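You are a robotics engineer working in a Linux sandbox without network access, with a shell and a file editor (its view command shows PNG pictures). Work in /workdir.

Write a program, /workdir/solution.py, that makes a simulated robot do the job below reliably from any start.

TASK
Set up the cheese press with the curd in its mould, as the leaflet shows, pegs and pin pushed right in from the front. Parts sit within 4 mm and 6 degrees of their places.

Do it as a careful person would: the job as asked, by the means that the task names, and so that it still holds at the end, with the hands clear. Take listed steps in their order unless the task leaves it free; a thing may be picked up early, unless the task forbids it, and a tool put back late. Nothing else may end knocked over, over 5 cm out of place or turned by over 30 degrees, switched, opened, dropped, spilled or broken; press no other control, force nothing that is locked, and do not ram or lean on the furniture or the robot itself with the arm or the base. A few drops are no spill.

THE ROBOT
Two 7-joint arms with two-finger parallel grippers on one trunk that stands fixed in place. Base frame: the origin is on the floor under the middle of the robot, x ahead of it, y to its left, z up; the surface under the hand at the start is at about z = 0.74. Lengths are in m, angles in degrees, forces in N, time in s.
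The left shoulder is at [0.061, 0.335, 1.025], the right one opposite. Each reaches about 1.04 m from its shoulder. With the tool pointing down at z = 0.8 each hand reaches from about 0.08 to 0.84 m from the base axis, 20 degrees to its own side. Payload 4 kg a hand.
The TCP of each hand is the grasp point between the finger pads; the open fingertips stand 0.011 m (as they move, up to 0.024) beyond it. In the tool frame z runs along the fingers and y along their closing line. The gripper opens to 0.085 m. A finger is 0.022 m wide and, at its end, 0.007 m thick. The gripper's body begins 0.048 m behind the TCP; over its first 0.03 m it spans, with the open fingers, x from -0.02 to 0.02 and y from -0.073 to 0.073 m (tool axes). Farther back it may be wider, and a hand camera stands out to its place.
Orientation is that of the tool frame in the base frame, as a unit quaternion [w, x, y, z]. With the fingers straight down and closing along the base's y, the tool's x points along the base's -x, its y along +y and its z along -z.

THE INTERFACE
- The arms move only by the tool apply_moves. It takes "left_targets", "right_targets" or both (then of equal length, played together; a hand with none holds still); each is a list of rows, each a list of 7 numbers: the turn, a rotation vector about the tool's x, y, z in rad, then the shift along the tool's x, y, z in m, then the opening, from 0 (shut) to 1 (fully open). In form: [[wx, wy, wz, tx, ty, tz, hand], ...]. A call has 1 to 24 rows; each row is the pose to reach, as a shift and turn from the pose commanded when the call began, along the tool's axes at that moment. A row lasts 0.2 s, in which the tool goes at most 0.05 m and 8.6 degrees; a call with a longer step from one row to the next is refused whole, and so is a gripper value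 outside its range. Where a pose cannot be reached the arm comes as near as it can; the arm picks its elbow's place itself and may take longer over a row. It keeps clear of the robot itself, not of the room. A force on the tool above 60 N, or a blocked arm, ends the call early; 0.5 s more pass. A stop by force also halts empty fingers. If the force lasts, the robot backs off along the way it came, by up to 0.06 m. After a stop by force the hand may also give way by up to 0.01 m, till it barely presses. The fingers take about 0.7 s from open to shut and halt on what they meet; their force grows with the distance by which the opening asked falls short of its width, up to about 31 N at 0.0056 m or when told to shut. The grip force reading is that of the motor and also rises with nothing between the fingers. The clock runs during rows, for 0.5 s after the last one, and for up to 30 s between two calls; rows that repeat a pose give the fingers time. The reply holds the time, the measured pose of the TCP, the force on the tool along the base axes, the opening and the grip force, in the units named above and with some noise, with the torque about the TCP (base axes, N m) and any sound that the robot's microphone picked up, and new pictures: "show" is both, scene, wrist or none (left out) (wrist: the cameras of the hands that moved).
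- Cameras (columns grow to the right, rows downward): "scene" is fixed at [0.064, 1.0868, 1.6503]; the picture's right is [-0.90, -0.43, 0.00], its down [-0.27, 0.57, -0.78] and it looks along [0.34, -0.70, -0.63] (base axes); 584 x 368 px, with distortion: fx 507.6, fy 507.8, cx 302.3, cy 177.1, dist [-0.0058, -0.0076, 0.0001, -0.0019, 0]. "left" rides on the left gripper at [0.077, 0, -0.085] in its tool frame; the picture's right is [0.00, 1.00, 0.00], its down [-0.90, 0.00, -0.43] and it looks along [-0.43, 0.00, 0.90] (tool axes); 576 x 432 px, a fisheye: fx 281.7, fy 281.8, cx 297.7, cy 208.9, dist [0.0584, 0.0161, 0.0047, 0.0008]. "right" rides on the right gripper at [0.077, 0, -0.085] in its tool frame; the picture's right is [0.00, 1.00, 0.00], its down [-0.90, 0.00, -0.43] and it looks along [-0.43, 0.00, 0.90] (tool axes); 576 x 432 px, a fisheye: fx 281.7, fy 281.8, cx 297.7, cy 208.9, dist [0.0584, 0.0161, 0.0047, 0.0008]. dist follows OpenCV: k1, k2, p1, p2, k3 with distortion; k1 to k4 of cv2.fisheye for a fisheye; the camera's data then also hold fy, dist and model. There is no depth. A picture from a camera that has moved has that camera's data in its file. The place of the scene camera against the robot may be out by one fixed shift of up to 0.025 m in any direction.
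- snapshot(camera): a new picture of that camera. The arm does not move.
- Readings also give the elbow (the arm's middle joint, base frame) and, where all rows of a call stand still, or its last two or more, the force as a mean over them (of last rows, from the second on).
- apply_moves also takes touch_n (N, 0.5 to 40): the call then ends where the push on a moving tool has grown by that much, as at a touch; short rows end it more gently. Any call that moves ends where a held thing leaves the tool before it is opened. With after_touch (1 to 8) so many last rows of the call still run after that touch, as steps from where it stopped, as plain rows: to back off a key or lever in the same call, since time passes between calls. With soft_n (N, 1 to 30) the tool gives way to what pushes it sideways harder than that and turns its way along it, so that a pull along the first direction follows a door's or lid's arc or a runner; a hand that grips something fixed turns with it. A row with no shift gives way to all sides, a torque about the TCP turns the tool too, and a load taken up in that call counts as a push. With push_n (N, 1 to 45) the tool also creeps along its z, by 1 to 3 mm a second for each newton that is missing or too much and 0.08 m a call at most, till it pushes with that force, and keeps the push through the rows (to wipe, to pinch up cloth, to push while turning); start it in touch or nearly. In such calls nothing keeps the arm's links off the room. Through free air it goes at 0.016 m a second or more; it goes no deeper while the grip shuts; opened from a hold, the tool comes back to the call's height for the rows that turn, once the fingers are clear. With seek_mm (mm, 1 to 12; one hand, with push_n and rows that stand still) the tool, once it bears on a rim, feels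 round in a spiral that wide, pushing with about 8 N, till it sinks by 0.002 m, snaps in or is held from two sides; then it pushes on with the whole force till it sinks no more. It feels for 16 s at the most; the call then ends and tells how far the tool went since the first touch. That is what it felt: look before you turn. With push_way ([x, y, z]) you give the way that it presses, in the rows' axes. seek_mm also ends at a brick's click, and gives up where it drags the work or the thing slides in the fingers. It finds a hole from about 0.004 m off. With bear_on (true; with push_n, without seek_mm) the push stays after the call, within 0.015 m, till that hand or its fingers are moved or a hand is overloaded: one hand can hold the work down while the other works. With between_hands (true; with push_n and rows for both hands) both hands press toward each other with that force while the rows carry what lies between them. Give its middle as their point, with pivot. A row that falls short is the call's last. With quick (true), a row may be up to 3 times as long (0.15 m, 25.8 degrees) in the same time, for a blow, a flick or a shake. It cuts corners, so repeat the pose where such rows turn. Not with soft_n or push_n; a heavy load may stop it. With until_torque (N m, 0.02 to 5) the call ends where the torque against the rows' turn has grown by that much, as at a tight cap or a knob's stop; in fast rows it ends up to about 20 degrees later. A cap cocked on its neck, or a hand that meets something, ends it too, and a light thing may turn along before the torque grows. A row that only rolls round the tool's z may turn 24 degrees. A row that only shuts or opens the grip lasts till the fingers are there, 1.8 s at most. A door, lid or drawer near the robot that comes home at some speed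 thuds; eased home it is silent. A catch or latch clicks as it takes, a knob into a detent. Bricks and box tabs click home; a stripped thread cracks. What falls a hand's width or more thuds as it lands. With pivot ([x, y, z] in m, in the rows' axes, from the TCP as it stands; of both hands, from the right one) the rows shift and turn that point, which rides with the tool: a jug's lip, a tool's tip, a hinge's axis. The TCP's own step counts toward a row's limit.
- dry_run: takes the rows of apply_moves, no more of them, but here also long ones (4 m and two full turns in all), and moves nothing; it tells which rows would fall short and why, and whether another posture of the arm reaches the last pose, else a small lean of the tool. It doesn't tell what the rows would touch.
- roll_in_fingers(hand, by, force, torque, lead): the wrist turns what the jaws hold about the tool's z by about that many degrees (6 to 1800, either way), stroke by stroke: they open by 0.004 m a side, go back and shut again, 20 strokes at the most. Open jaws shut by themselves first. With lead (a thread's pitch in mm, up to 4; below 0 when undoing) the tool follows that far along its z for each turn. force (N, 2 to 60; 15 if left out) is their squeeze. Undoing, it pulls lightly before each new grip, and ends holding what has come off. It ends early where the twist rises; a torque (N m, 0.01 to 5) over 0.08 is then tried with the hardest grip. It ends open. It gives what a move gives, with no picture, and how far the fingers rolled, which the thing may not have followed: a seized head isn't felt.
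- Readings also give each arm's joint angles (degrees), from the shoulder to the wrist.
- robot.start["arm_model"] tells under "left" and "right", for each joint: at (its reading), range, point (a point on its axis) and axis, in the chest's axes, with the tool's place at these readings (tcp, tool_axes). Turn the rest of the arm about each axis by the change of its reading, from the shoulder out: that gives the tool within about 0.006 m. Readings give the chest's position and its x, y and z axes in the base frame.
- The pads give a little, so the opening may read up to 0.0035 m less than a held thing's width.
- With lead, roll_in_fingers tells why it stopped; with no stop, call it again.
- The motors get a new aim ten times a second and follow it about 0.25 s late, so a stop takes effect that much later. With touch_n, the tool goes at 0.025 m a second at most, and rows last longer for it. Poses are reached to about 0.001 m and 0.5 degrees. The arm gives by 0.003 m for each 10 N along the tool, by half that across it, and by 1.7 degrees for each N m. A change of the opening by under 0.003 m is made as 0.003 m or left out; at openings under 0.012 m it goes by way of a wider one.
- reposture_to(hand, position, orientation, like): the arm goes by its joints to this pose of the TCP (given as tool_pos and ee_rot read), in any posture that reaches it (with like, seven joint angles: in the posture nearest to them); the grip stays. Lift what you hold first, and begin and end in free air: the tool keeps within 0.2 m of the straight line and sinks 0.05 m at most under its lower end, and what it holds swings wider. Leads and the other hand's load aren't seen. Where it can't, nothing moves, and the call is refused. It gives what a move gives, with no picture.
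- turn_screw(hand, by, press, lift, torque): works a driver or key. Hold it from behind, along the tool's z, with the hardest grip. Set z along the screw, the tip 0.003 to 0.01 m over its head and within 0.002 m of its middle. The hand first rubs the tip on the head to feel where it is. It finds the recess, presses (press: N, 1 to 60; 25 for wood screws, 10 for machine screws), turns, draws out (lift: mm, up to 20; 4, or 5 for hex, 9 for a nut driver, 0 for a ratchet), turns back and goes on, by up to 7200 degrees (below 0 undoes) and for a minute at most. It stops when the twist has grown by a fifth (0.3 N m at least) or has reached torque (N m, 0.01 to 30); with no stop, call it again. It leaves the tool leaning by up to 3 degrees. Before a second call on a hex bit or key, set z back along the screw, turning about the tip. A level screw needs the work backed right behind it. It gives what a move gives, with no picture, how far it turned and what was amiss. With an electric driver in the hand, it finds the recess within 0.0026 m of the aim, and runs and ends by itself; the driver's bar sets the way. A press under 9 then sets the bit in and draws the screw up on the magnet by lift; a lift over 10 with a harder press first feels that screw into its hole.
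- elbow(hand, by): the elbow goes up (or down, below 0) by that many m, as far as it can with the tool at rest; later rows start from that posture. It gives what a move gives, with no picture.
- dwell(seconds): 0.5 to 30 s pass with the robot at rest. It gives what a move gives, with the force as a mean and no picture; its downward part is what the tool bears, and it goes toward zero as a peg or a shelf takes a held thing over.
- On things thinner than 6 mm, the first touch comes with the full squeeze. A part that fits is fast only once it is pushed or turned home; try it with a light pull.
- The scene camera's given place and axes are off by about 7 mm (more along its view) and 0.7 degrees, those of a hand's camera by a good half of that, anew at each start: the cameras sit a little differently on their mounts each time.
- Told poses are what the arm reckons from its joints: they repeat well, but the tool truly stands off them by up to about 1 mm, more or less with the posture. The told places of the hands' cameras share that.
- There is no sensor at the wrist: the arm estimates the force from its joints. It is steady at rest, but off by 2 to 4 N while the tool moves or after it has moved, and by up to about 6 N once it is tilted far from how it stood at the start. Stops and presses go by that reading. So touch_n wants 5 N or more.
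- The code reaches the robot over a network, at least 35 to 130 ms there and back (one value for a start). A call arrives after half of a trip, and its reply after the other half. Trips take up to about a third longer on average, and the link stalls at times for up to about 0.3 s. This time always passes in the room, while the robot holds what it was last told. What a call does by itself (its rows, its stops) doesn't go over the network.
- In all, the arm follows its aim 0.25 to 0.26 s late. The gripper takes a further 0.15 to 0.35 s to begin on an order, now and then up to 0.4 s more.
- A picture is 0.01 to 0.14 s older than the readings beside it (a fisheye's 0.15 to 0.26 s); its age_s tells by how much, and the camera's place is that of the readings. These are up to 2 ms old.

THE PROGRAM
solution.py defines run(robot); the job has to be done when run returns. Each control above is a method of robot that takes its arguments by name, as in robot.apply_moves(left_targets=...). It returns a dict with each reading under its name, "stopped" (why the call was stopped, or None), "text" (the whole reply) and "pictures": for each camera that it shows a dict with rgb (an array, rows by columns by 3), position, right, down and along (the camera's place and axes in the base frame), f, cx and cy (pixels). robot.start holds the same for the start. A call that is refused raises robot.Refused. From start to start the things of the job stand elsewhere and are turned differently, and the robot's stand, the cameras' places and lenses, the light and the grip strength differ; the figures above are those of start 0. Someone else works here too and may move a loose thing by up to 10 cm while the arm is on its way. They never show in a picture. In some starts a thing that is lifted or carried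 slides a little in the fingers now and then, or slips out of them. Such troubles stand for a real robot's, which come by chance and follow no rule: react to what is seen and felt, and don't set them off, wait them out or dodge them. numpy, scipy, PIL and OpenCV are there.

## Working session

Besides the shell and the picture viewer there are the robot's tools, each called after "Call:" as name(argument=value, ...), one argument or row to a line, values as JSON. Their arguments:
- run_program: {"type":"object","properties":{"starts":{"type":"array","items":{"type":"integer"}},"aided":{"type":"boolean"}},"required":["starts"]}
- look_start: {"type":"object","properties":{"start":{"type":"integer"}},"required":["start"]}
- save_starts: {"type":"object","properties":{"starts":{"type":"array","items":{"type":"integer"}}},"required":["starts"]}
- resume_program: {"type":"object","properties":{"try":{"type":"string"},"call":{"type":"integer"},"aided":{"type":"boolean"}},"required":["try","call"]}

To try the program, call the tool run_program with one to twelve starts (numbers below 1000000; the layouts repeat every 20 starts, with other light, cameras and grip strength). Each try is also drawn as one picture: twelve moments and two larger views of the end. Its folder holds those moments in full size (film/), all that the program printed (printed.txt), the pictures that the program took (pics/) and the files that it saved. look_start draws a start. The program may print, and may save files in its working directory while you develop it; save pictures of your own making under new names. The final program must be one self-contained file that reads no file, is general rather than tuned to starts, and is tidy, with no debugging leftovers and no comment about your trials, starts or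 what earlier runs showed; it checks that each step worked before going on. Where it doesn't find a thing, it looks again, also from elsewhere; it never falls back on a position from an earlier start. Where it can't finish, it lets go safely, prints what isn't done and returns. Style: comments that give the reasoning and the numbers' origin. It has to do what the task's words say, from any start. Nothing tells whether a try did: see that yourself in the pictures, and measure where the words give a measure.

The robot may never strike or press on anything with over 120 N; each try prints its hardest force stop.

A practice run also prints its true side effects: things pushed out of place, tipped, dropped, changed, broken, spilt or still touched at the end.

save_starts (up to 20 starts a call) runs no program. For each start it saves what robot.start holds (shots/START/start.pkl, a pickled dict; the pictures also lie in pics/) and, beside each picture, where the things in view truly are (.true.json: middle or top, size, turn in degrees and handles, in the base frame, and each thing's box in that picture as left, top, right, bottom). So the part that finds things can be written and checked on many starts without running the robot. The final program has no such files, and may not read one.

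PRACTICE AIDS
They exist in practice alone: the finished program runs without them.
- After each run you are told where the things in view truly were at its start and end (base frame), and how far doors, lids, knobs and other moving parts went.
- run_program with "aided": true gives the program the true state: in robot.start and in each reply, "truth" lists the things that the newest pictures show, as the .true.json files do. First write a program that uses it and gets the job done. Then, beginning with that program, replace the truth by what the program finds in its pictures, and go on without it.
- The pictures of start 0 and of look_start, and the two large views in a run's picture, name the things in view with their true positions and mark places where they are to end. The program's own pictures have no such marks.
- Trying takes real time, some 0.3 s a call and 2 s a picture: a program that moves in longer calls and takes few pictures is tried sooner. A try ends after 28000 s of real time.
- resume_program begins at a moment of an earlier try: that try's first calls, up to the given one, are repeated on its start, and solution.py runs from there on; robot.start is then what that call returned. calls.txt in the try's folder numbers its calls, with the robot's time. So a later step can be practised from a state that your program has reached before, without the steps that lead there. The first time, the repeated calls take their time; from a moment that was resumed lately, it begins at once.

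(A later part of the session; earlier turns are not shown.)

View /workdir/tmp/m.png

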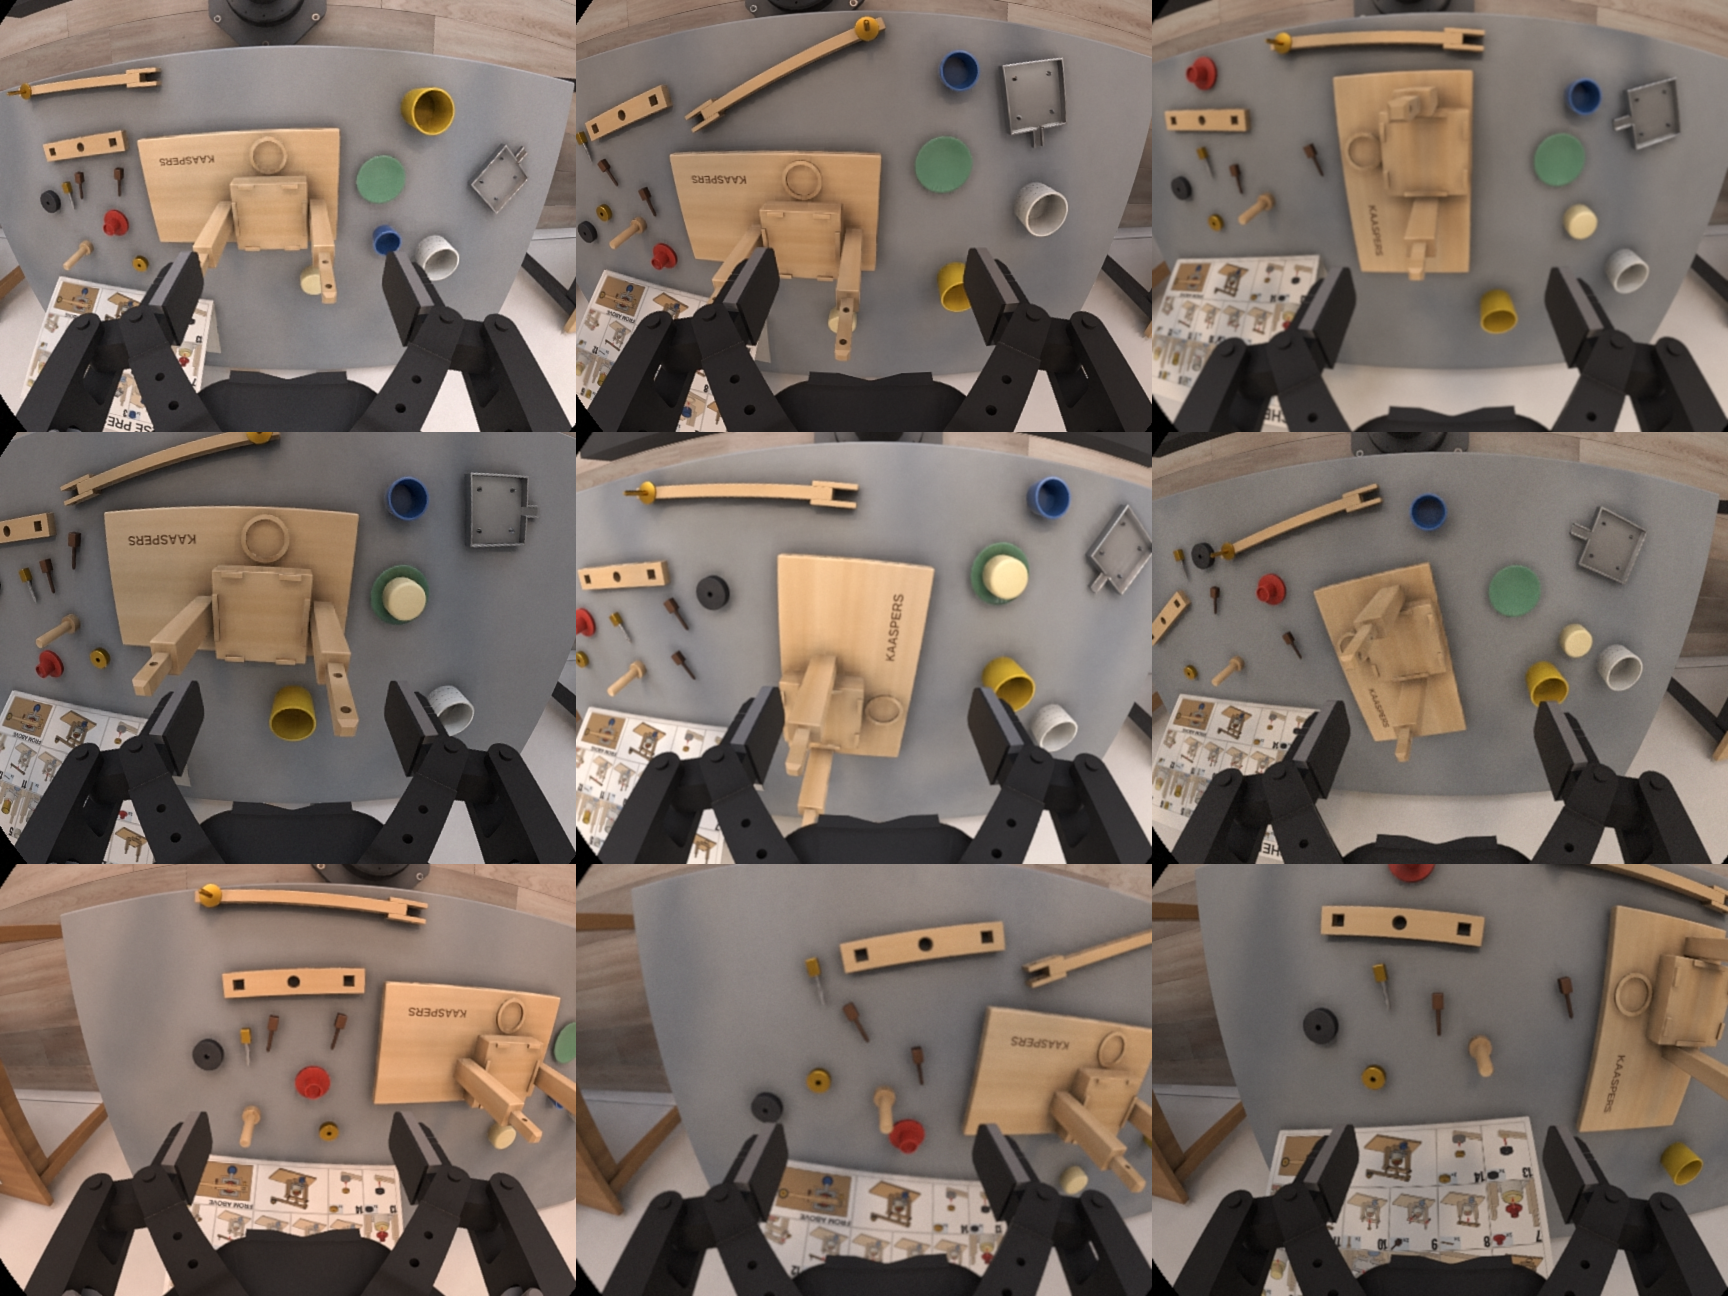

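```bash
cd /workdir; cat > base0.py <<'E'
import numpy as np, cv2, pickle
from scipy.spatial.transform import Rotation as Rot

def quat_R(q): return Rot.from_quat([q[1],q[2],q[3],q[0]]).as_matrix()
def Rz(d): return Rot.from_euler('z',d,degrees=True).as_matrix()
def Ry(d): return Rot.from_euler('y',d,degrees=True).as_matrix()
def Rx(d): return Rot.from_euler('x',d,degrees=True).as_matrix()
DOWN=np.diag([-1.,1,-1])
CAM=np.array([0.077,0,-0.085])
class Bot:
    def __init__(s,robot):
        s.r=robot; s.last=robot.start; s.open={h:min(1,s.last[h+'_grip_width']/0.085) for h in('left','right')}; s.shots=[]
    def pose(s,h): return np.array(s.last[h+'_tool_pos']),quat_R(s.last[h+'_ee_rot'])
    def go(s,h,p,R,hand=None,step=0.04,turn=8.0,**kw):
        if hand is not None: s.open[h]=hand
        p=np.array(p,float)
        while True:
            p0,R0=s.pose(h)
            rv=Rot.from_matrix(R0.T@R).as_rotvec(); d=R0.T@(p-p0)
            n=max(1,int(np.ceil(max(np.linalg.norm(d)/step,np.degrees(np.linalg.norm(rv))/turn))))
            rows=[list(rv*k/n)+list(d*k/n)+[s.open[h]] for k in range(1,min(n,24)+1)]
            s.last=s.r.apply_moves(**{h+'_targets':rows},**kw)
            if s.last['stopped']: print('STOP',s.last['stopped']); break
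            if n<=24: break
        p1,R1=s.pose(h)
        print(h,'at',p1,'err',np.round(p1-p,4),round(np.degrees(Rot.from_matrix(R1.T@R).magnitude()),2),s.last[h+'_joint angles'])
        return s.last
    def snap(s,h,tag=''):
        r=s.r.snapshot(camera=h); pic=r['pictures'][h]; pic['tag']=tag; pic['tool']=s.pose(h); s.shots.append(pic); return pic
    def cam_at(s,h,c,R,**kw):
        return s.go(h,np.array(c)-R@CAM,R,**kw)
    def save(s,name='shots.pkl'): pickle.dump(s.shots,open(name,'wb'))
E
cat base0.py > solution.py; cat >> solution.py <<'E'
def run(robot):
    b=Bot(robot)
    print(robot.start.get('truth'))
    c=np.array([0.78,-0.20,0.873]); Y=Rz(8)
    n=Y@np.array([-0.89,0,0.45]); up=Y@np.array([0.45,0,0.89]); side=Y@np.array([0,1.,0])
    c=c+Y@np.array([-0.028,0,0])
    R=Y@Ry(-38)@DOWN
    b.go('left',[0.4,0.35,1.1],DOWN)
    b.cam_at('right',c+n*0.26+up*0.02,R); b.snap('right')
    print(b.last['text'])
    for v in (0.095,0.02,-0.03):
        for u in ((0.13,0,-0.13) if v!=0.02 else (-0.13,0,0.13)):
            b.cam_at('right',c+n*0.145+up*v+side*u,R); b.snap('right')
    b.save()
E
```

```text
(no output)
```

Call:
run_program(
  starts=[8],
  aided=true,
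)

```text
start 8: the program ran to its end; ended at 17 s after 21 calls; force stops 0; side effects: none; picture: runs/003_start8/film.png
truly, at the start (base frame, m): cheese press frame middle [0.43, 0.006, 0.858], turned -94.0 degrees; whey cup middle [0.298, 0.324, 0.755], turned -49.0 degrees; drip pan middle [0.313, 0.456, 0.748], turned 164.0 degrees; cheese mould middle [0.501, 0.439, 0.765], turned -174.0 degrees; mould liner middle [0.518, 0.319, 0.769], turned -99.0 degrees; curd round middle [0.653, 0.082, 0.757], turned -132.0 degrees; mould follower middle [0.553, -0.246, 0.757], turned -97.0 degrees; guide bar middle [0.392, -0.483, 0.748], turned -107.0 degrees; locking peg middle [0.453, -0.203, 0.747], turned -111.0 degrees; locking peg middle [0.355, -0.291, 0.747], turned -104.0 degrees; plunger middle [0.446, -0.335, 0.781], turned -91.0 degrees; press lever middle [0.277, -0.082, 0.772], turned -95.0 degrees; pivot pin middle [0.506, -0.368, 0.747], turned -107.0 degrees; large press weight middle [0.589, -0.339, 0.748], turned 169.0 degrees; small press weight middle [0.358, -0.227, 0.747], turned -100.0 degrees; leaflet middle [0.779, -0.204, 0.873], turned -82.0 degrees
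truly, at the end (base frame, m): cheese press frame middle [0.43, 0.006, 0.858], turned -94.0 degrees; whey cup middle [0.298, 0.324, 0.755], turned -49.0 degrees; drip pan middle [0.313, 0.456, 0.748], turned 164.0 degrees; cheese mould middle [0.501, 0.439, 0.765], turned -174.0 degrees; mould liner middle [0.518, 0.319, 0.769], turned -99.0 degrees; curd round middle [0.653, 0.082, 0.757], turned -132.0 degrees; mould follower middle [0.553, -0.246, 0.757], turned -97.0 degrees; guide bar middle [0.392, -0.483, 0.748], turned -107.0 degrees; locking peg middle [0.453, -0.203, 0.747], turned -111.0 degrees; locking peg middle [0.355, -0.291, 0.747], turned -104.0 degrees; plunger middle [0.446, -0.335, 0.781], turned -91.0 degrees; press lever middle [0.277, -0.082, 0.772], turned -95.0 degrees; pivot pin middle [0.506, -0.368, 0.747], turned -107.0 degrees; large press weight middle [0.589, -0.339, 0.748], turned 169.0 degrees; small press weight middle [0.358, -0.227, 0.747], turned -100.0 degrees; leaflet middle [0.779, -0.204, 0.873], turned -82.0 degrees
': 90, 'foot_top_z': [0.74, 0.754]}, {'name': 'large press weight', 'centre': [0.589, -0.339, 0.748], 'size': [0.048, 0.048, 0.016], 'yaw': 169.0, 'tilt': 0, 'foot_top_z': [0.74, 0.756]}, {'name': 'small press weight', 'centre': [0.358, -0.227, 0.747], 'size': [0.034, 0.034, 0.014], 'yaw': -100.0, 'tilt': 0, 'foot_top_z': [0.74, 0.754]}, {'name': 'leaflet', 'centre': [0.779, -0.204, 0.873], 'size': [0.42, 0.193, 0.265], 'yaw': -82.0, 'tilt': 0, 'foot_top_z': [0.74, 1.005]}]
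left at [0.4004 0.3495 1.1001] err [ 0.0004 -0.0005  0.0001] 0.16 [-53.7, 9.0, -58.2, 91.3, 7.6, 84.0, 175.0]
right at [ 0.6435 -0.2197  0.9874] err [-0.0004 -0.0006 -0.0008] 0.4 [-24.7, 31.3, -54.0, 103.7, 66.5, 32.8, 120.6]
time_s: 4.0
left_tool_pos: [0.4003, 0.3494, 1.1001]
left_ee_rot: [0.0, -0.001, 1.0, 0.0]
left_force: [0.3, -0.8, -2.9]
left_torque: [0.08, -0.01, -0.04]
left_grip_width: 0.0852
left_grasp_force: 0.1
left_joint angles: [-53.5, 8.9, -58.0, 91.3, 7.6, 84.0, 174.9]
left_elbow: [0.0891, 0.383, 1.441]
right_tool_pos: [0.6435, -0.2197, 0.9874]
right_ee_rot: [0.322, -0.067, 0.944, 0.021]
right_force: [0.1, -1.7, 1.8]
right_torque: [0.27, -0.09, 0.3]
right_grip_width: 0.0852
right_grasp_force: 0.1
right_joint angles: [-24.7, 31.3, -54.0, 103.7, 66.5, 32.8, 120.6]
right_elbow: [0.2508, -0.427, 1.387]
right joints allow a turn about the tool's z of: [360.0, -60.0]
chest position: [0.0002, -0.0002, 1.0247]
chest axes: [[1.0, 0.0, 0.0], [0.0, 1.0, 0.0], [0.0, 0.0, 1.0]]
right at [ 0.7616 -0.0714  1.0044] err [0.001  0.     0.0012] 0.05 [1.2, 48.3, -50.3, 68.5, 66.2, 51.8, 126.4]
right at [ 0.7777 -0.2009  1.0037] err [-0.001  -0.0007  0.0005] 0.2 [-16.1, 47.1, -55.0, 74.9, 63.8, 45.5, 136.8]
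right at [ 0.7968 -0.3275  1.0037] err [-0.      0.0014  0.0005] 0.32 [-30.3, 50.3, -59.9, 72.4, 58.6, 44.2, 153.6]
right at [ 0.7629 -0.3349  0.9356] err [-0.0005 -0.0013 -0.0009] 0.38 [-32.2, 49.5, -53.7, 85.9, 67.0, 32.7, 141.2]
right at [ 0.7456 -0.2048  0.9369] err [0.0003 0.0001 0.0004] 0.46 [-14.7, 45.4, -46.3, 87.7, 71.8, 34.5, 122.7]
right at [ 0.7269 -0.0766  0.936 ] err [-0.0003 -0.0005 -0.0005] 0.35 [1.4, 47.4, -44.4, 82.4, 73.7, 42.2, 112.0]
right at [ 0.7049 -0.078   0.8922] err [-0.      0.0013  0.0002] 0.3 [3.3, 47.4, -39.4, 89.9, 81.9, 36.5, 100.0]
right at [ 0.723  -0.2088  0.8923] err [-0.     -0.0008  0.0003] 0.47 [-12.8, 45.0, -39.5, 95.7, 82.9, 26.6, 108.7]
right at [ 0.7413 -0.3355  0.8923] err [0.0002 0.0012 0.0003] 0.41 [-31.3, 49.0, -47.2, 92.8, 73.5, 24.5, 133.0]
```

```bash
cd /workdir; ls runs/003_start8 runs/003_start8/pics; python3 -c "
import pickle,cv2,numpy as np
S=pickle.load(open('runs/003_start8/shots.pkl','rb'))
ims=[cv2.rotate(s['rgb'][:,:,::-1].copy(),cv2.ROTATE_180) for s in S]
cv2.imwrite('tmp/a.png',cv2.resize(ims[0],None,fx=2.5,fy=2.5,interpolation=cv2.INTER_CUBIC))
o=[1,2,3,6,5,4,7,8,9]
cv2.imwrite('tmp/b.png',np.vstack([np.hstack([ims[o[3*r+c]][100:] for c in range(3)]) for r in range(3)]))
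"
```

```text
runs/003_start8:
calls.txt
film
film.png
pics
printed.txt
shots.pkl
solution.py

runs/003_start8/pics:
000_left.json
000_left.png
000_right.json
000_right.png
000_scene.json
000_scene.png
003_right.json
003_right.png
006_right.json
006_right.png
008_right.json
008_right.png
010_right.json
010_right.png
012_right.json
012_right.png
015_right.json
015_right.png
017_right.json
017_right.png
019_right.json
019_right.png
021_right.json
021_right.png
024_right.json
024_right.png
```

View /workdir/tmp/a.png

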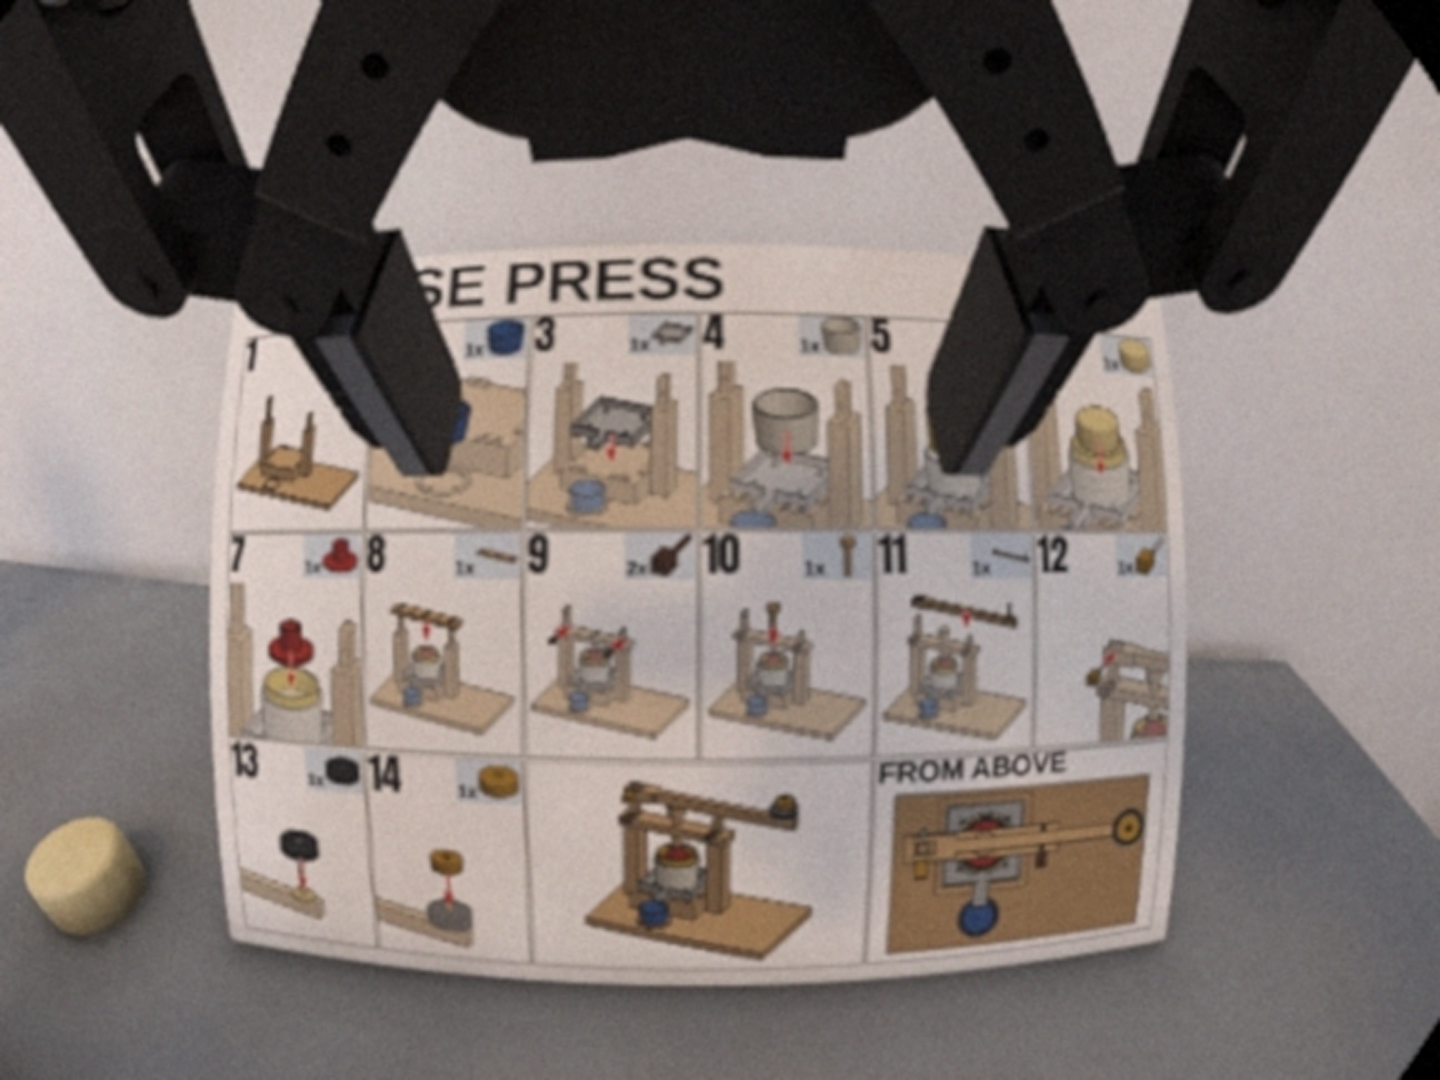

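View /workdir/tmp/b.png

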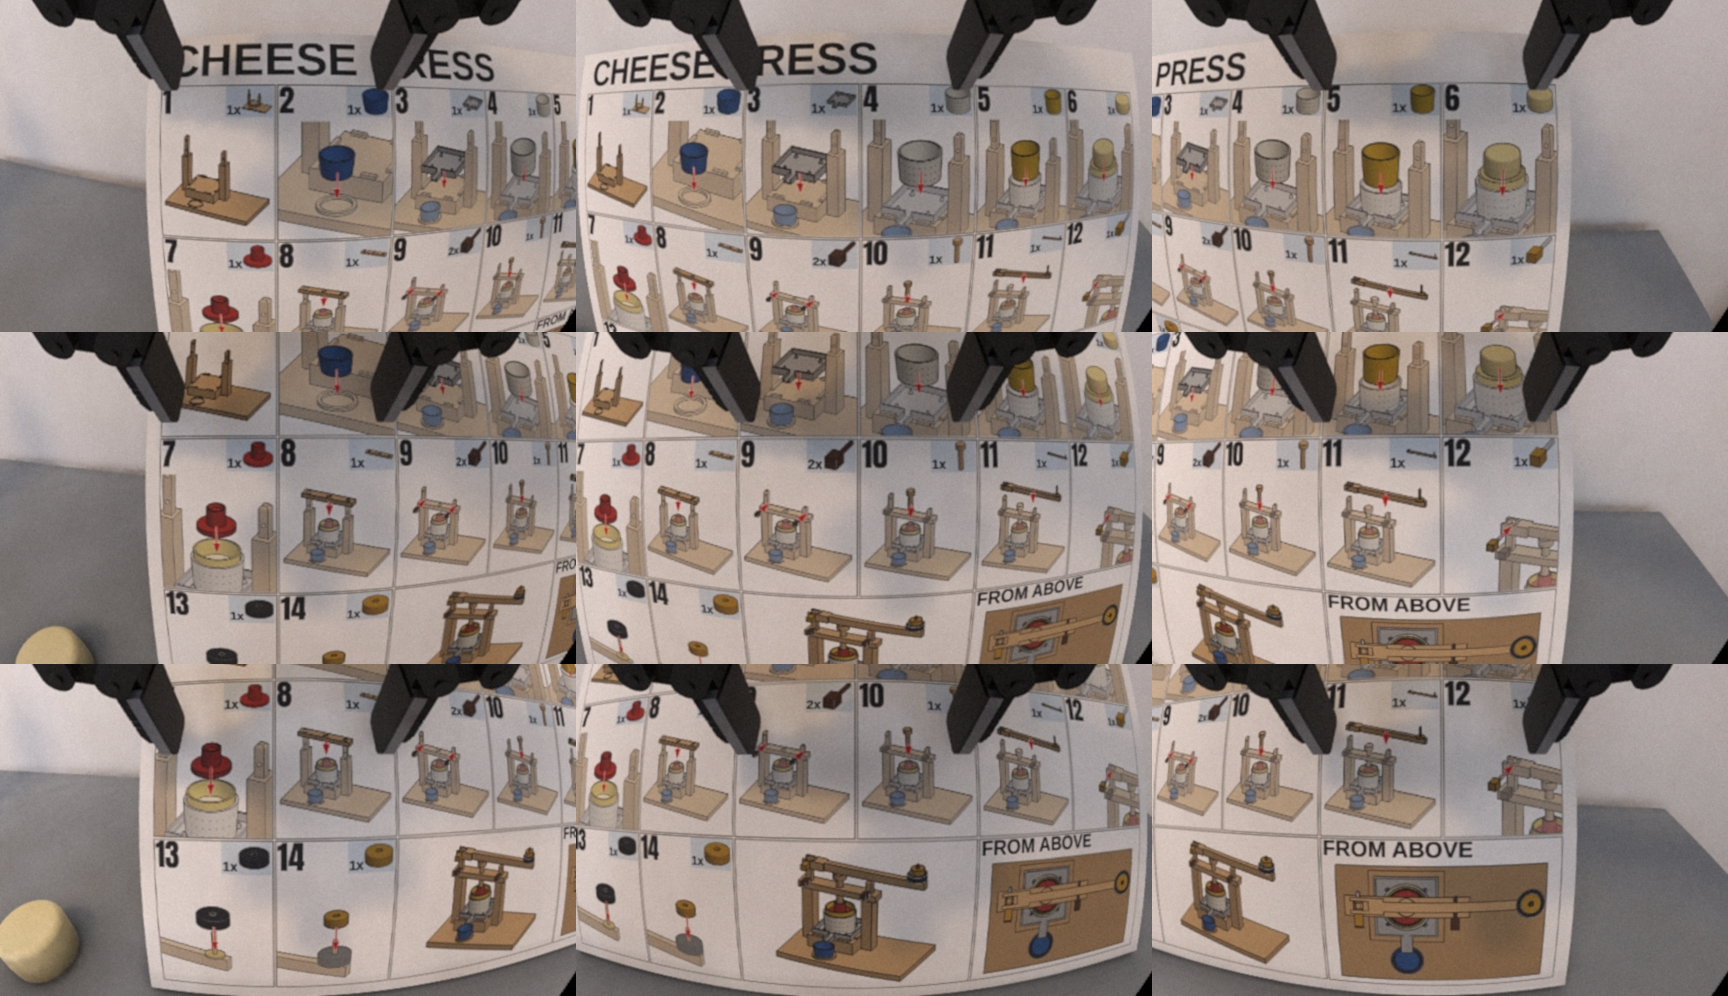

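```bash
cd /workdir; cat >> base0.py <<'E'
def ori(yaw,pitch=0): return Rz(yaw)@Ry(-pitch)@DOWN
ALONG=np.array([-0.4295,0,0.9031])
class Bot2(Bot):
    def __init__(s,robot):
        super().__init__(robot); s.yp={'left':np.zeros(2),'right':np.zeros(2)}
    def to(s,h,p,yaw,pitch=0,hand=None,**kw):
        if hand is not None: s.open[h]=hand
        p=np.array(p,float); pa,_=s.pose(h); a=s.yp[h]; b=np.array([yaw,pitch],float)
        n=max(1,int(np.ceil(max(np.linalg.norm(p-pa)/0.04,np.linalg.norm(b-a)/7.5))))
        path=[(pa+(p-pa)*k/n,ori(*(a+(b-a)*k/n))) for k in range(1,n+1)]+[(p,ori(*b))]*2
        for i in range(0,len(path),22):
            p0,R0=s.pose(h)
            rows=[list(Rot.from_matrix(R0.T@R).as_rotvec())+list(R0.T@(q-p0))+[s.open[h]] for q,R in path[i:i+22]]
            s.last=s.r.apply_moves(**{h+'_targets':rows},**kw)
            if s.last['stopped']: print('STOP',s.last['stopped']); break
        s.yp[h]=b
        p1,R1=s.pose(h)
        e=np.linalg.norm(p1-p)
        if e>0.002: print(h,'at',p1,'err',np.round(p1-p,4),round(np.degrees(Rot.from_matrix(R1.T@ori(*b)).magnitude()),2),s.last[h+'_joint angles'])
    def view(s,h,pt,dist,yaw,pitch,tag='',off=12):
        R=ori(yaw,pitch); d=R@Ry(off)@ALONG
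        s.to(h,np.array(pt)-d*dist-R@CAM,yaw,pitch); s.snap(h,tag)
E
cat base0.py > solution.py; cat >> solution.py <<'E'
def run(robot):
    b=Bot2(robot)
    T={t['name']:np.array(t['centre']) for t in robot.start['truth']}
    pickle.dump(robot.start['truth'],open('truth.pkl','wb'))
    b.to('right',[0.4,-0.5,1.12],-20)
    F=T['cheese press frame'].copy(); F[2]=0
    def f(u,v,z): return F+Rz(1)@np.array([v,-u,z])
    L='left'
    b.view(L,f(0,0,0.76),0.38,0,0,'frame')
    b.view(L,f(-0.055,0,0.76),0.38,90,0,'frame')
    b.view(L,f(-0.055,0,0.76),0.38,180,0,'frame')
    b.view(L,f(-0.055,0,0.76),0.38,270,0,'frame')
    b.view(L,f(-0.055,0.03,0.86),0.3,270,25,'frame')
    b.view(L,f(-0.055,0.03,0.86),0.3,180,10,'frame')
    b.view(L,f(-0.055,0.03,0.86),0.3,90,25,'frame')
    b.view(L,f(-0.055,0.03,0.86),0.3,0,10,'frame')
    b.view(L,f(-0.055,0.03,0.88),0.22,0,50,'front')
    b.view(L,f(-0.13,0.03,0.95),0.15,0,60,'tall')
    b.view(L,f(0.02,0.03,0.93),0.15,0,60,'short')
    b.view(L,f(0.02,0.03,0.93),0.15,0,20,'short')
    b.view(L,f(-0.13,0.03,0.95),0.15,0,20,'tall')
    b.view(L,f(-0.13,0.03,0.97),0.13,0,-10,'talltop')
    b.view(L,f(-0.055,0.0,0.80),0.31,90,-10,'top')
    b.view(L,f(-0.055,-0.03,0.79),0.19,0,30,'ring')
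    b.to(L,f(-0.055,-0.1,1.08),0,0)
    for n in ['mould liner','drip pan','cheese mould','whey cup','curd saucer','curd round']:
        p=T[n]
        b.to(L,[p[0],p[1]+0.05,1.05],90,0)
        b.view(L,p,0.17,180,-10,n)
        b.view(L,p,0.17,270,25,n)
        b.to(L,[p[0],p[1]+0.05,1.05],180,0)
    b.to(L,[0.4,0.45,1.12],90,0)
    R='right'
    things=[t for t in robot.start['truth'] if t['centre'][1]<-0.15 and t['name']!='leaflet']
    for t in things:
        p=np.array(t['centre']); n=t['name']
        d=0.22 if n in('press lever','guide bar') else 0.135
        if n=='plunger': d=0.16
        y=-90
        b.to(R,[p[0]-0.03,p[1],0.97],y,0)
        b.view(R,p,d,y,-10,n)
        b.view(R,p,d+0.02,-10,25,n)
        if n=='press lever':
            for s in(-1,1):
                q=p+[0,s*0.125,-0.01]
                b.view(R,q,0.14,-10,25,n); b.view(R,q,0.14,-60,-10,n)
        p1,_=b.pose(R); b.to(R,[p1[0]-0.02,p1[1],0.97],-45,0)
    b.save()
E
```

```text
(no output)
```

Call:
run_program(
  starts=[1],
  aided=true,
)

```text
start 1: the program crashed; ended at 21 s after 16 calls; force stops 0; side effects: none; picture: runs/004_start1/film.png
truly, at the start (base frame, m): cheese press frame middle [0.536, 0.017, 0.858], turned -89.0 degrees; whey cup middle [0.631, 0.275, 0.755], turned -14.0 degrees; drip pan middle [0.502, 0.503, 0.748], turned -127.0 degrees; cheese mould middle [0.669, 0.383, 0.765], turned -143.0 degrees; mould liner middle [0.398, 0.309, 0.769], turned -48.0 degrees; curd round middle [0.72, 0.147, 0.757], turned 126.0 degrees; mould follower middle [0.604, -0.247, 0.757], turned -95.0 degrees; guide bar middle [0.445, -0.276, 0.748], turned 92.0 degrees; locking peg middle [0.519, -0.213, 0.747], turned -103.0 degrees;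 locking peg middle [0.523, -0.31, 0.747], turned -102.0 degrees; plunger middle [0.665, -0.349, 0.781], turned -56.0 degrees; press lever middle [0.335, -0.252, 0.772], turned -93.0 degrees; pivot pin middle [0.543, -0.347, 0.747], turned -89.0 degrees; large press weight middle [0.554, -0.409, 0.748], turned 25.0 degrees; small press weight middle [0.699, -0.216, 0.747], turned -124.0 degrees; curd saucer middle [0.52, 0.255, 0.744], turned -90.0 degrees
truly, at the end (base frame, m): cheese press frame middle [0.536, 0.017, 0.858], turned -89.0 degrees; whey cup middle [0.631, 0.275, 0.755], turned -14.0 degrees; drip pan middle [0.502, 0.503, 0.748], turned -127.0 degrees; cheese mould middle [0.669, 0.383, 0.765], turned -143.0 degrees; mould liner middle [0.398, 0.309, 0.769], turned -48.0 degrees; curd round middle [0.72, 0.147, 0.757], turned 126.0 degrees; mould follower middle [0.604, -0.247, 0.757], turned -95.0 degrees; guide bar middle [0.445, -0.276, 0.748], turned 92.0 degrees; locking peg middle [0.519, -0.213, 0.747], turned -103.0 degrees; locking peg middle [0.523, -0.31, 0.747], turned -102.0 degrees; plunger middle [0.665, -0.349, 0.781], turned -56.0 degrees; press lever middle [0.335, -0.252, 0.772], turned -93.0 degrees; pivot pin middle [0.543, -0.347, 0.747], turned -89.0 degrees; large press weight middle [0.554, -0.409, 0.748], turned 25.0 degrees; small press weight middle [0.699, -0.216, 0.747], turned -124.0 degrees; curd saucer middle [0.52, 0.255, 0.744], turned -90.0 degrees
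left at [0.5908 0.0705 1.0629] err [0.0258 0.0788 0.0124] 87.61 [23.2, 54.7, -5.7, 17.1, 0.6, 117.6, -23.2]
Traceback (most recent call last):
  File "solution.py", line 70, in run
    b.view(L,f(-0.055,0.03,0.86),0.3,0,10,'frame')
    ~~~~~~^^^^^^^^^^^^^^^^^^^^^^^^^^^^^^^^^^^^^^^^
  File "solution.py", line 54, in view
    s.to(h,np.array(pt)-d*dist-R@CAM,yaw,pitch); s.snap(h,tag)
    ~~~~^^^^^^^^^^^^^^^^^^^^^^^^^^^^^^^^^^^^^^^
  File "solution.py", line 46, in to
    s.last=s.r.apply_moves(**{h+'_targets':rows},**kw)
           ~~~~~~~~~~~~~~~^^^^^^^^^^^^^^^^^^^^^^^^^^^^
Refused: row 1 steps farther than a row can; nothing moved
```

```bash
cd /workdir; python3 - <<'E'
s=open('base0.py').read()
s=s.replace('''    def view(s,h,pt,dist,yaw,pitch,tag='',off=12):
        R=ori(yaw,pitch); d=R@Ry(off)@ALONG
        s.to(h,np.array(pt)-d*dist-R@CAM,yaw,pitch); s.snap(h,tag)
''','''    def view(s,h,pt,dist,yaw,pitch,tag='',off=12):
        R=ori(yaw,pitch); d=R@Ry(off)@ALONG
        p=np.array(pt)-d*dist-R@CAM
        S=np.array([0.061,0.335 if h=='left' else -0.335,1.025]); W=p-0.3095*R[:,2]; D=np.linalg.norm(W-S)
        if not 0.27<D<0.72: print('skip',tag,yaw,pitch,D); return
        n=(W-S)/D; a=(0.4208**2-0.3143**2+D*D)/(2*D); up=np.array([0,0,1.])-n*n[2]; up/=np.linalg.norm(up)
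        E=S+a*n+np.sqrt(0.4208**2-a*a)*up; j6=np.degrees(np.arccos((W-E)@R[:,2]/0.3143))
        if j6>114: print('skip j6',tag,yaw,pitch,j6); return
        s.to(h,p,yaw,pitch); s.snap(h,tag)
''')
s=s.replace("        s.yp[h]=b\n        p1,R1","        s.yp[h]=b\n        p1,R1")
s=s.replace("""            rows=[list(Rot.from_matrix(R0.T@R).as_rotvec())+list(R0.T@(q-p0))+[s.open[h]] for q,R in path[i:i+22]]
""","""            if np.linalg.norm(path[i][0]-p0)>0.048 or Rot.from_matrix(R0.T@path[i][1]).magnitude()>0.148: s.go(h,*path[i]); p0,R0=s.pose(h)
            rows=[list(Rot.from_matrix(R0.T@R).as_rotvec())+list(R0.T@(q-p0))+[s.open[h]] for q,R in path[i:i+22]]
""").replace("            if n<=24: break\n","            if n<=24: break\n")
open('base0.py','w').write(s)
t=open('solution.py').read()
t=t[t.index('def run(robot)'):]
t=t.replace("0.3,180,10,'frame')","0.3,180,-15,'frame')").replace("b.view(L,f(-0.055,0,0.76),0.38,180,0,'frame')","b.view(L,f(-0.055,0,0.76),0.38,180,-20,'frame')").replace("0.3,90,25,'frame')","0.3,90,-25,'frame')")
t=t.replace("b.view(L,p,0.17,270,25,n)","b.view(L,p,0.17,45,25,n)").replace("b.view(L,p,0.17,180,-10,n)","b.view(L,p,0.17,180,-15,n)").replace("[p[0],p[1]+0.05,1.05]","[min(p[0],0.6),p[1]+0.05,1.03]")
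open('solution.py','w').write(s+t)
E
```

```text
(no output)
```

Call:
run_program(
  starts=[1],
  aided=true,
)

```text
start 1: the program ran to its end; ended at 239 s after 127 calls; force stops 0; side effects: none; picture: runs/005_start1/film.png
truly, at the start (base frame, m): cheese press frame middle [0.536, 0.017, 0.858], turned -89.0 degrees; whey cup middle [0.631, 0.275, 0.755], turned -14.0 degrees; drip pan middle [0.502, 0.503, 0.748], turned -127.0 degrees; cheese mould middle [0.669, 0.383, 0.765], turned -143.0 degrees; mould liner middle [0.398, 0.309, 0.769], turned -48.0 degrees; curd round middle [0.72, 0.147, 0.757], turned 126.0 degrees; mould follower middle [0.604, -0.247, 0.757], turned -95.0 degrees; guide bar middle [0.445, -0.276, 0.748], turned 92.0 degrees; locking peg middle [0.519, -0.213, 0.747], turned -103.0 degrees; locking peg middle [0.523, -0.31, 0.747], turned -102.0 degrees; plunger middle [0.665, -0.349, 0.781], turned -56.0 degrees; press lever middle [0.335, -0.252, 0.772], turned -93.0 degrees; pivot pin middle [0.543, -0.347, 0.747], turned -89.0 degrees; large press weight middle [0.554, -0.409, 0.748], turned 25.0 degrees; small press weight middle [0.699, -0.216, 0.747], turned -124.0 degrees; curd saucer middle [0.52, 0.255, 0.744], turned -90.0 degrees
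truly, at the end (base frame, m): cheese press frame middle [0.536, 0.016, 0.858], turned -89.0 degrees; whey cup middle [0.599, 0.234, 0.755], turned -12.0 degrees; drip pan middle [0.502, 0.503, 0.748], turned -127.0 degrees; cheese mould middle [0.669, 0.383, 0.765], turned -143.0 degrees; mould liner middle [0.398, 0.309, 0.769], turned -48.0 degrees; curd round middle [0.72, 0.147, 0.757], turned 126.0 degrees; mould follower middle [0.604, -0.247, 0.757], turned -95.0 degrees; guide bar middle [0.445, -0.276, 0.748], turned 92.0 degrees; locking peg middle [0.519, -0.213, 0.747], turned -103.0 degrees; locking peg middle [0.523, -0.31, 0.747], turned -102.0 degrees; plunger middle [0.665, -0.349, 0.781], turned -56.0 degrees; press lever middle [0.342, -0.235, 0.772], turned -91.0 degrees; pivot pin middle [0.543, -0.347, 0.747], turned -89.0 degrees; large press weight middle [0.554, -0.409, 0.748], turned 25.0 degrees; small press weight middle [0.699, -0.216, 0.747], turned -124.0 degrees; leaflet middle [0.874, -0.286, 0.873], turned -95.0 degrees
skip mould liner 180 -15 0.23003687007925358
skip press lever -10 25 0.22923909579967464
skip press lever -10 25 0.1846658512956555
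right at [ 0.3518 -0.1295  0.826 ] err [-0.0016  0.0007 -0.0012] 0.13 [38.3, 27.0, -19.9, 136.2, 79.4, 32.2, 40.5]
```

```bash
cd /workdir; cat > sheet.py <<'E'
import pickle,cv2,numpy as np,sys
def sheet(S,idx,out,cols=3,crop=(0,432,0,576),scale=1):
    ims=[]
    for i in idx:
        im=S[i]['rgb'][crop[0]:crop[1],crop[2]:crop[3],::-1].copy()
        if scale!=1: im=cv2.resize(im,None,fx=scale,fy=scale,interpolation=cv2.INTER_CUBIC if scale>1 else cv2.INTER_AREA)
        cv2.putText(im,f"{i} {S[i].get('tag','')}",(3,14),0,0.5,(0,255,255),1); ims.append(im)
    while len(ims)%cols: ims.append(np.zeros_like(ims[0]))
    cv2.imwrite(out,np.vstack([np.hstack(ims[r:r+cols]) for r in range(0,len(ims),cols)]))
E
python3 -c "
from sheet import *
S=pickle.load(open('runs/005_start1/shots.pkl','rb'))
print([(i,s['tag']) for i,s in enumerate(S)])
sheet(S,[2,4,6,8,9,10,13,14,15],'tmp/a.png',crop=(0,380,0,576))
"
```

```text
[(0, 'frame'), (1, 'frame'), (2, 'frame'), (3, 'frame'), (4, 'frame'), (5, 'frame'), (6, 'frame'), (7, 'frame'), (8, 'front'), (9, 'tall'), (10, 'short'), (11, 'short'), (12, 'tall'), (13, 'talltop'), (14, 'top'), (15, 'ring'), (16, 'mould liner'), (17, 'drip pan'), (18, 'drip pan'), (19, 'cheese mould'), (20, 'cheese mould'), (21, 'whey cup'), (22, 'whey cup'), (23, 'curd saucer'), (24, 'curd saucer'), (25, 'curd round'), (26, 'curd round'), (27, 'mould follower'), (28, 'mould follower'), (29, 'guide bar'), (30, 'guide bar'), (31, 'locking peg'), (32, 'locking peg'), (33, 'locking peg'), (34, 'locking peg'), (35, 'plunger'), (36, 'plunger'), (37, 'press lever'), (38, 'press lever'), (39, 'press lever'), (40, 'press lever'), (41, 'pivot pin'), (42, 'pivot pin'), (43, 'large press weight'), (44, 'large press weight'), (45, 'small press weight'), (46, 'small press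 weight')]
```

View /workdir/tmp/a.png

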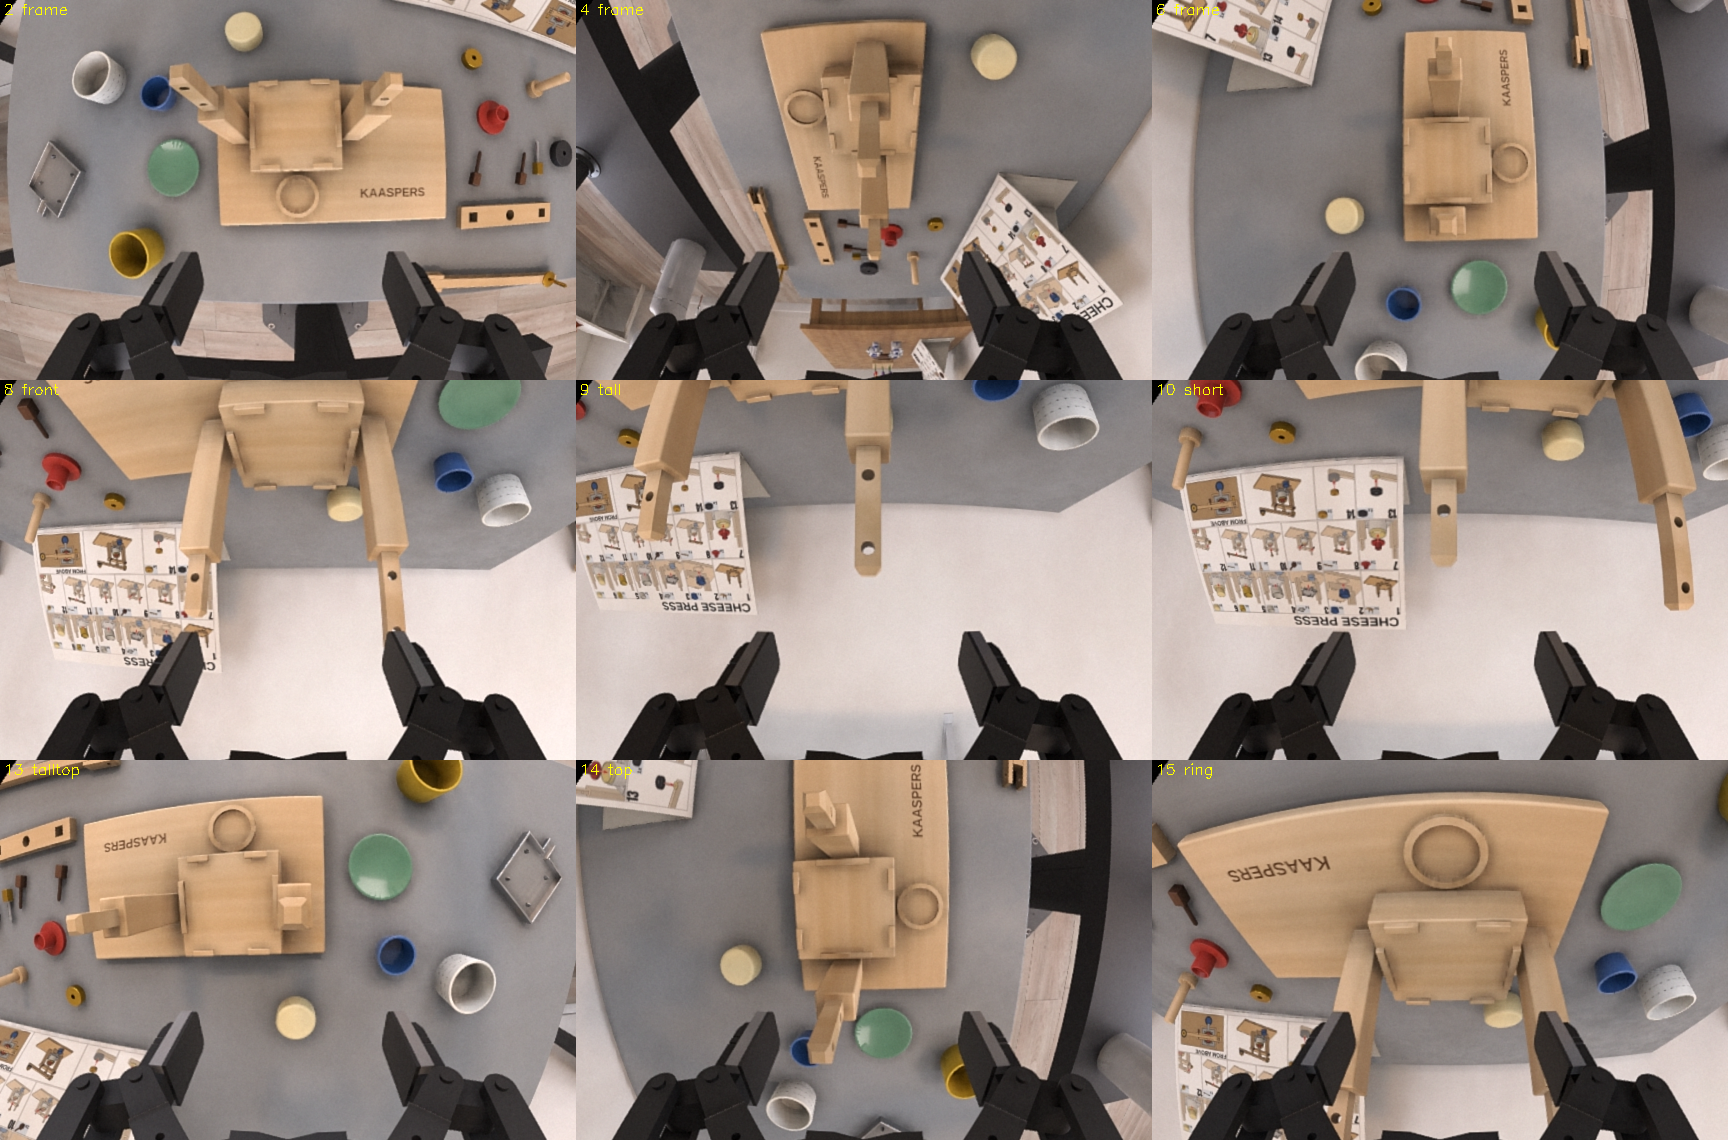

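```bash
cd /workdir; python3 -c "
from sheet import *
S=pickle.load(open('runs/005_start1/shots.pkl','rb'))
sheet(S,[16,17,18,19,20,21,22,24,26,27,28,35],'tmp/a.png',cols=4,crop=(30,270,180,420),scale=1.75)
sheet(S,[31,32,41,42,36,43,44,46,29,38,39,40],'tmp/b.png',cols=4,crop=(30,270,180,420),scale=1.75)
"
```

```text
(no output)
```

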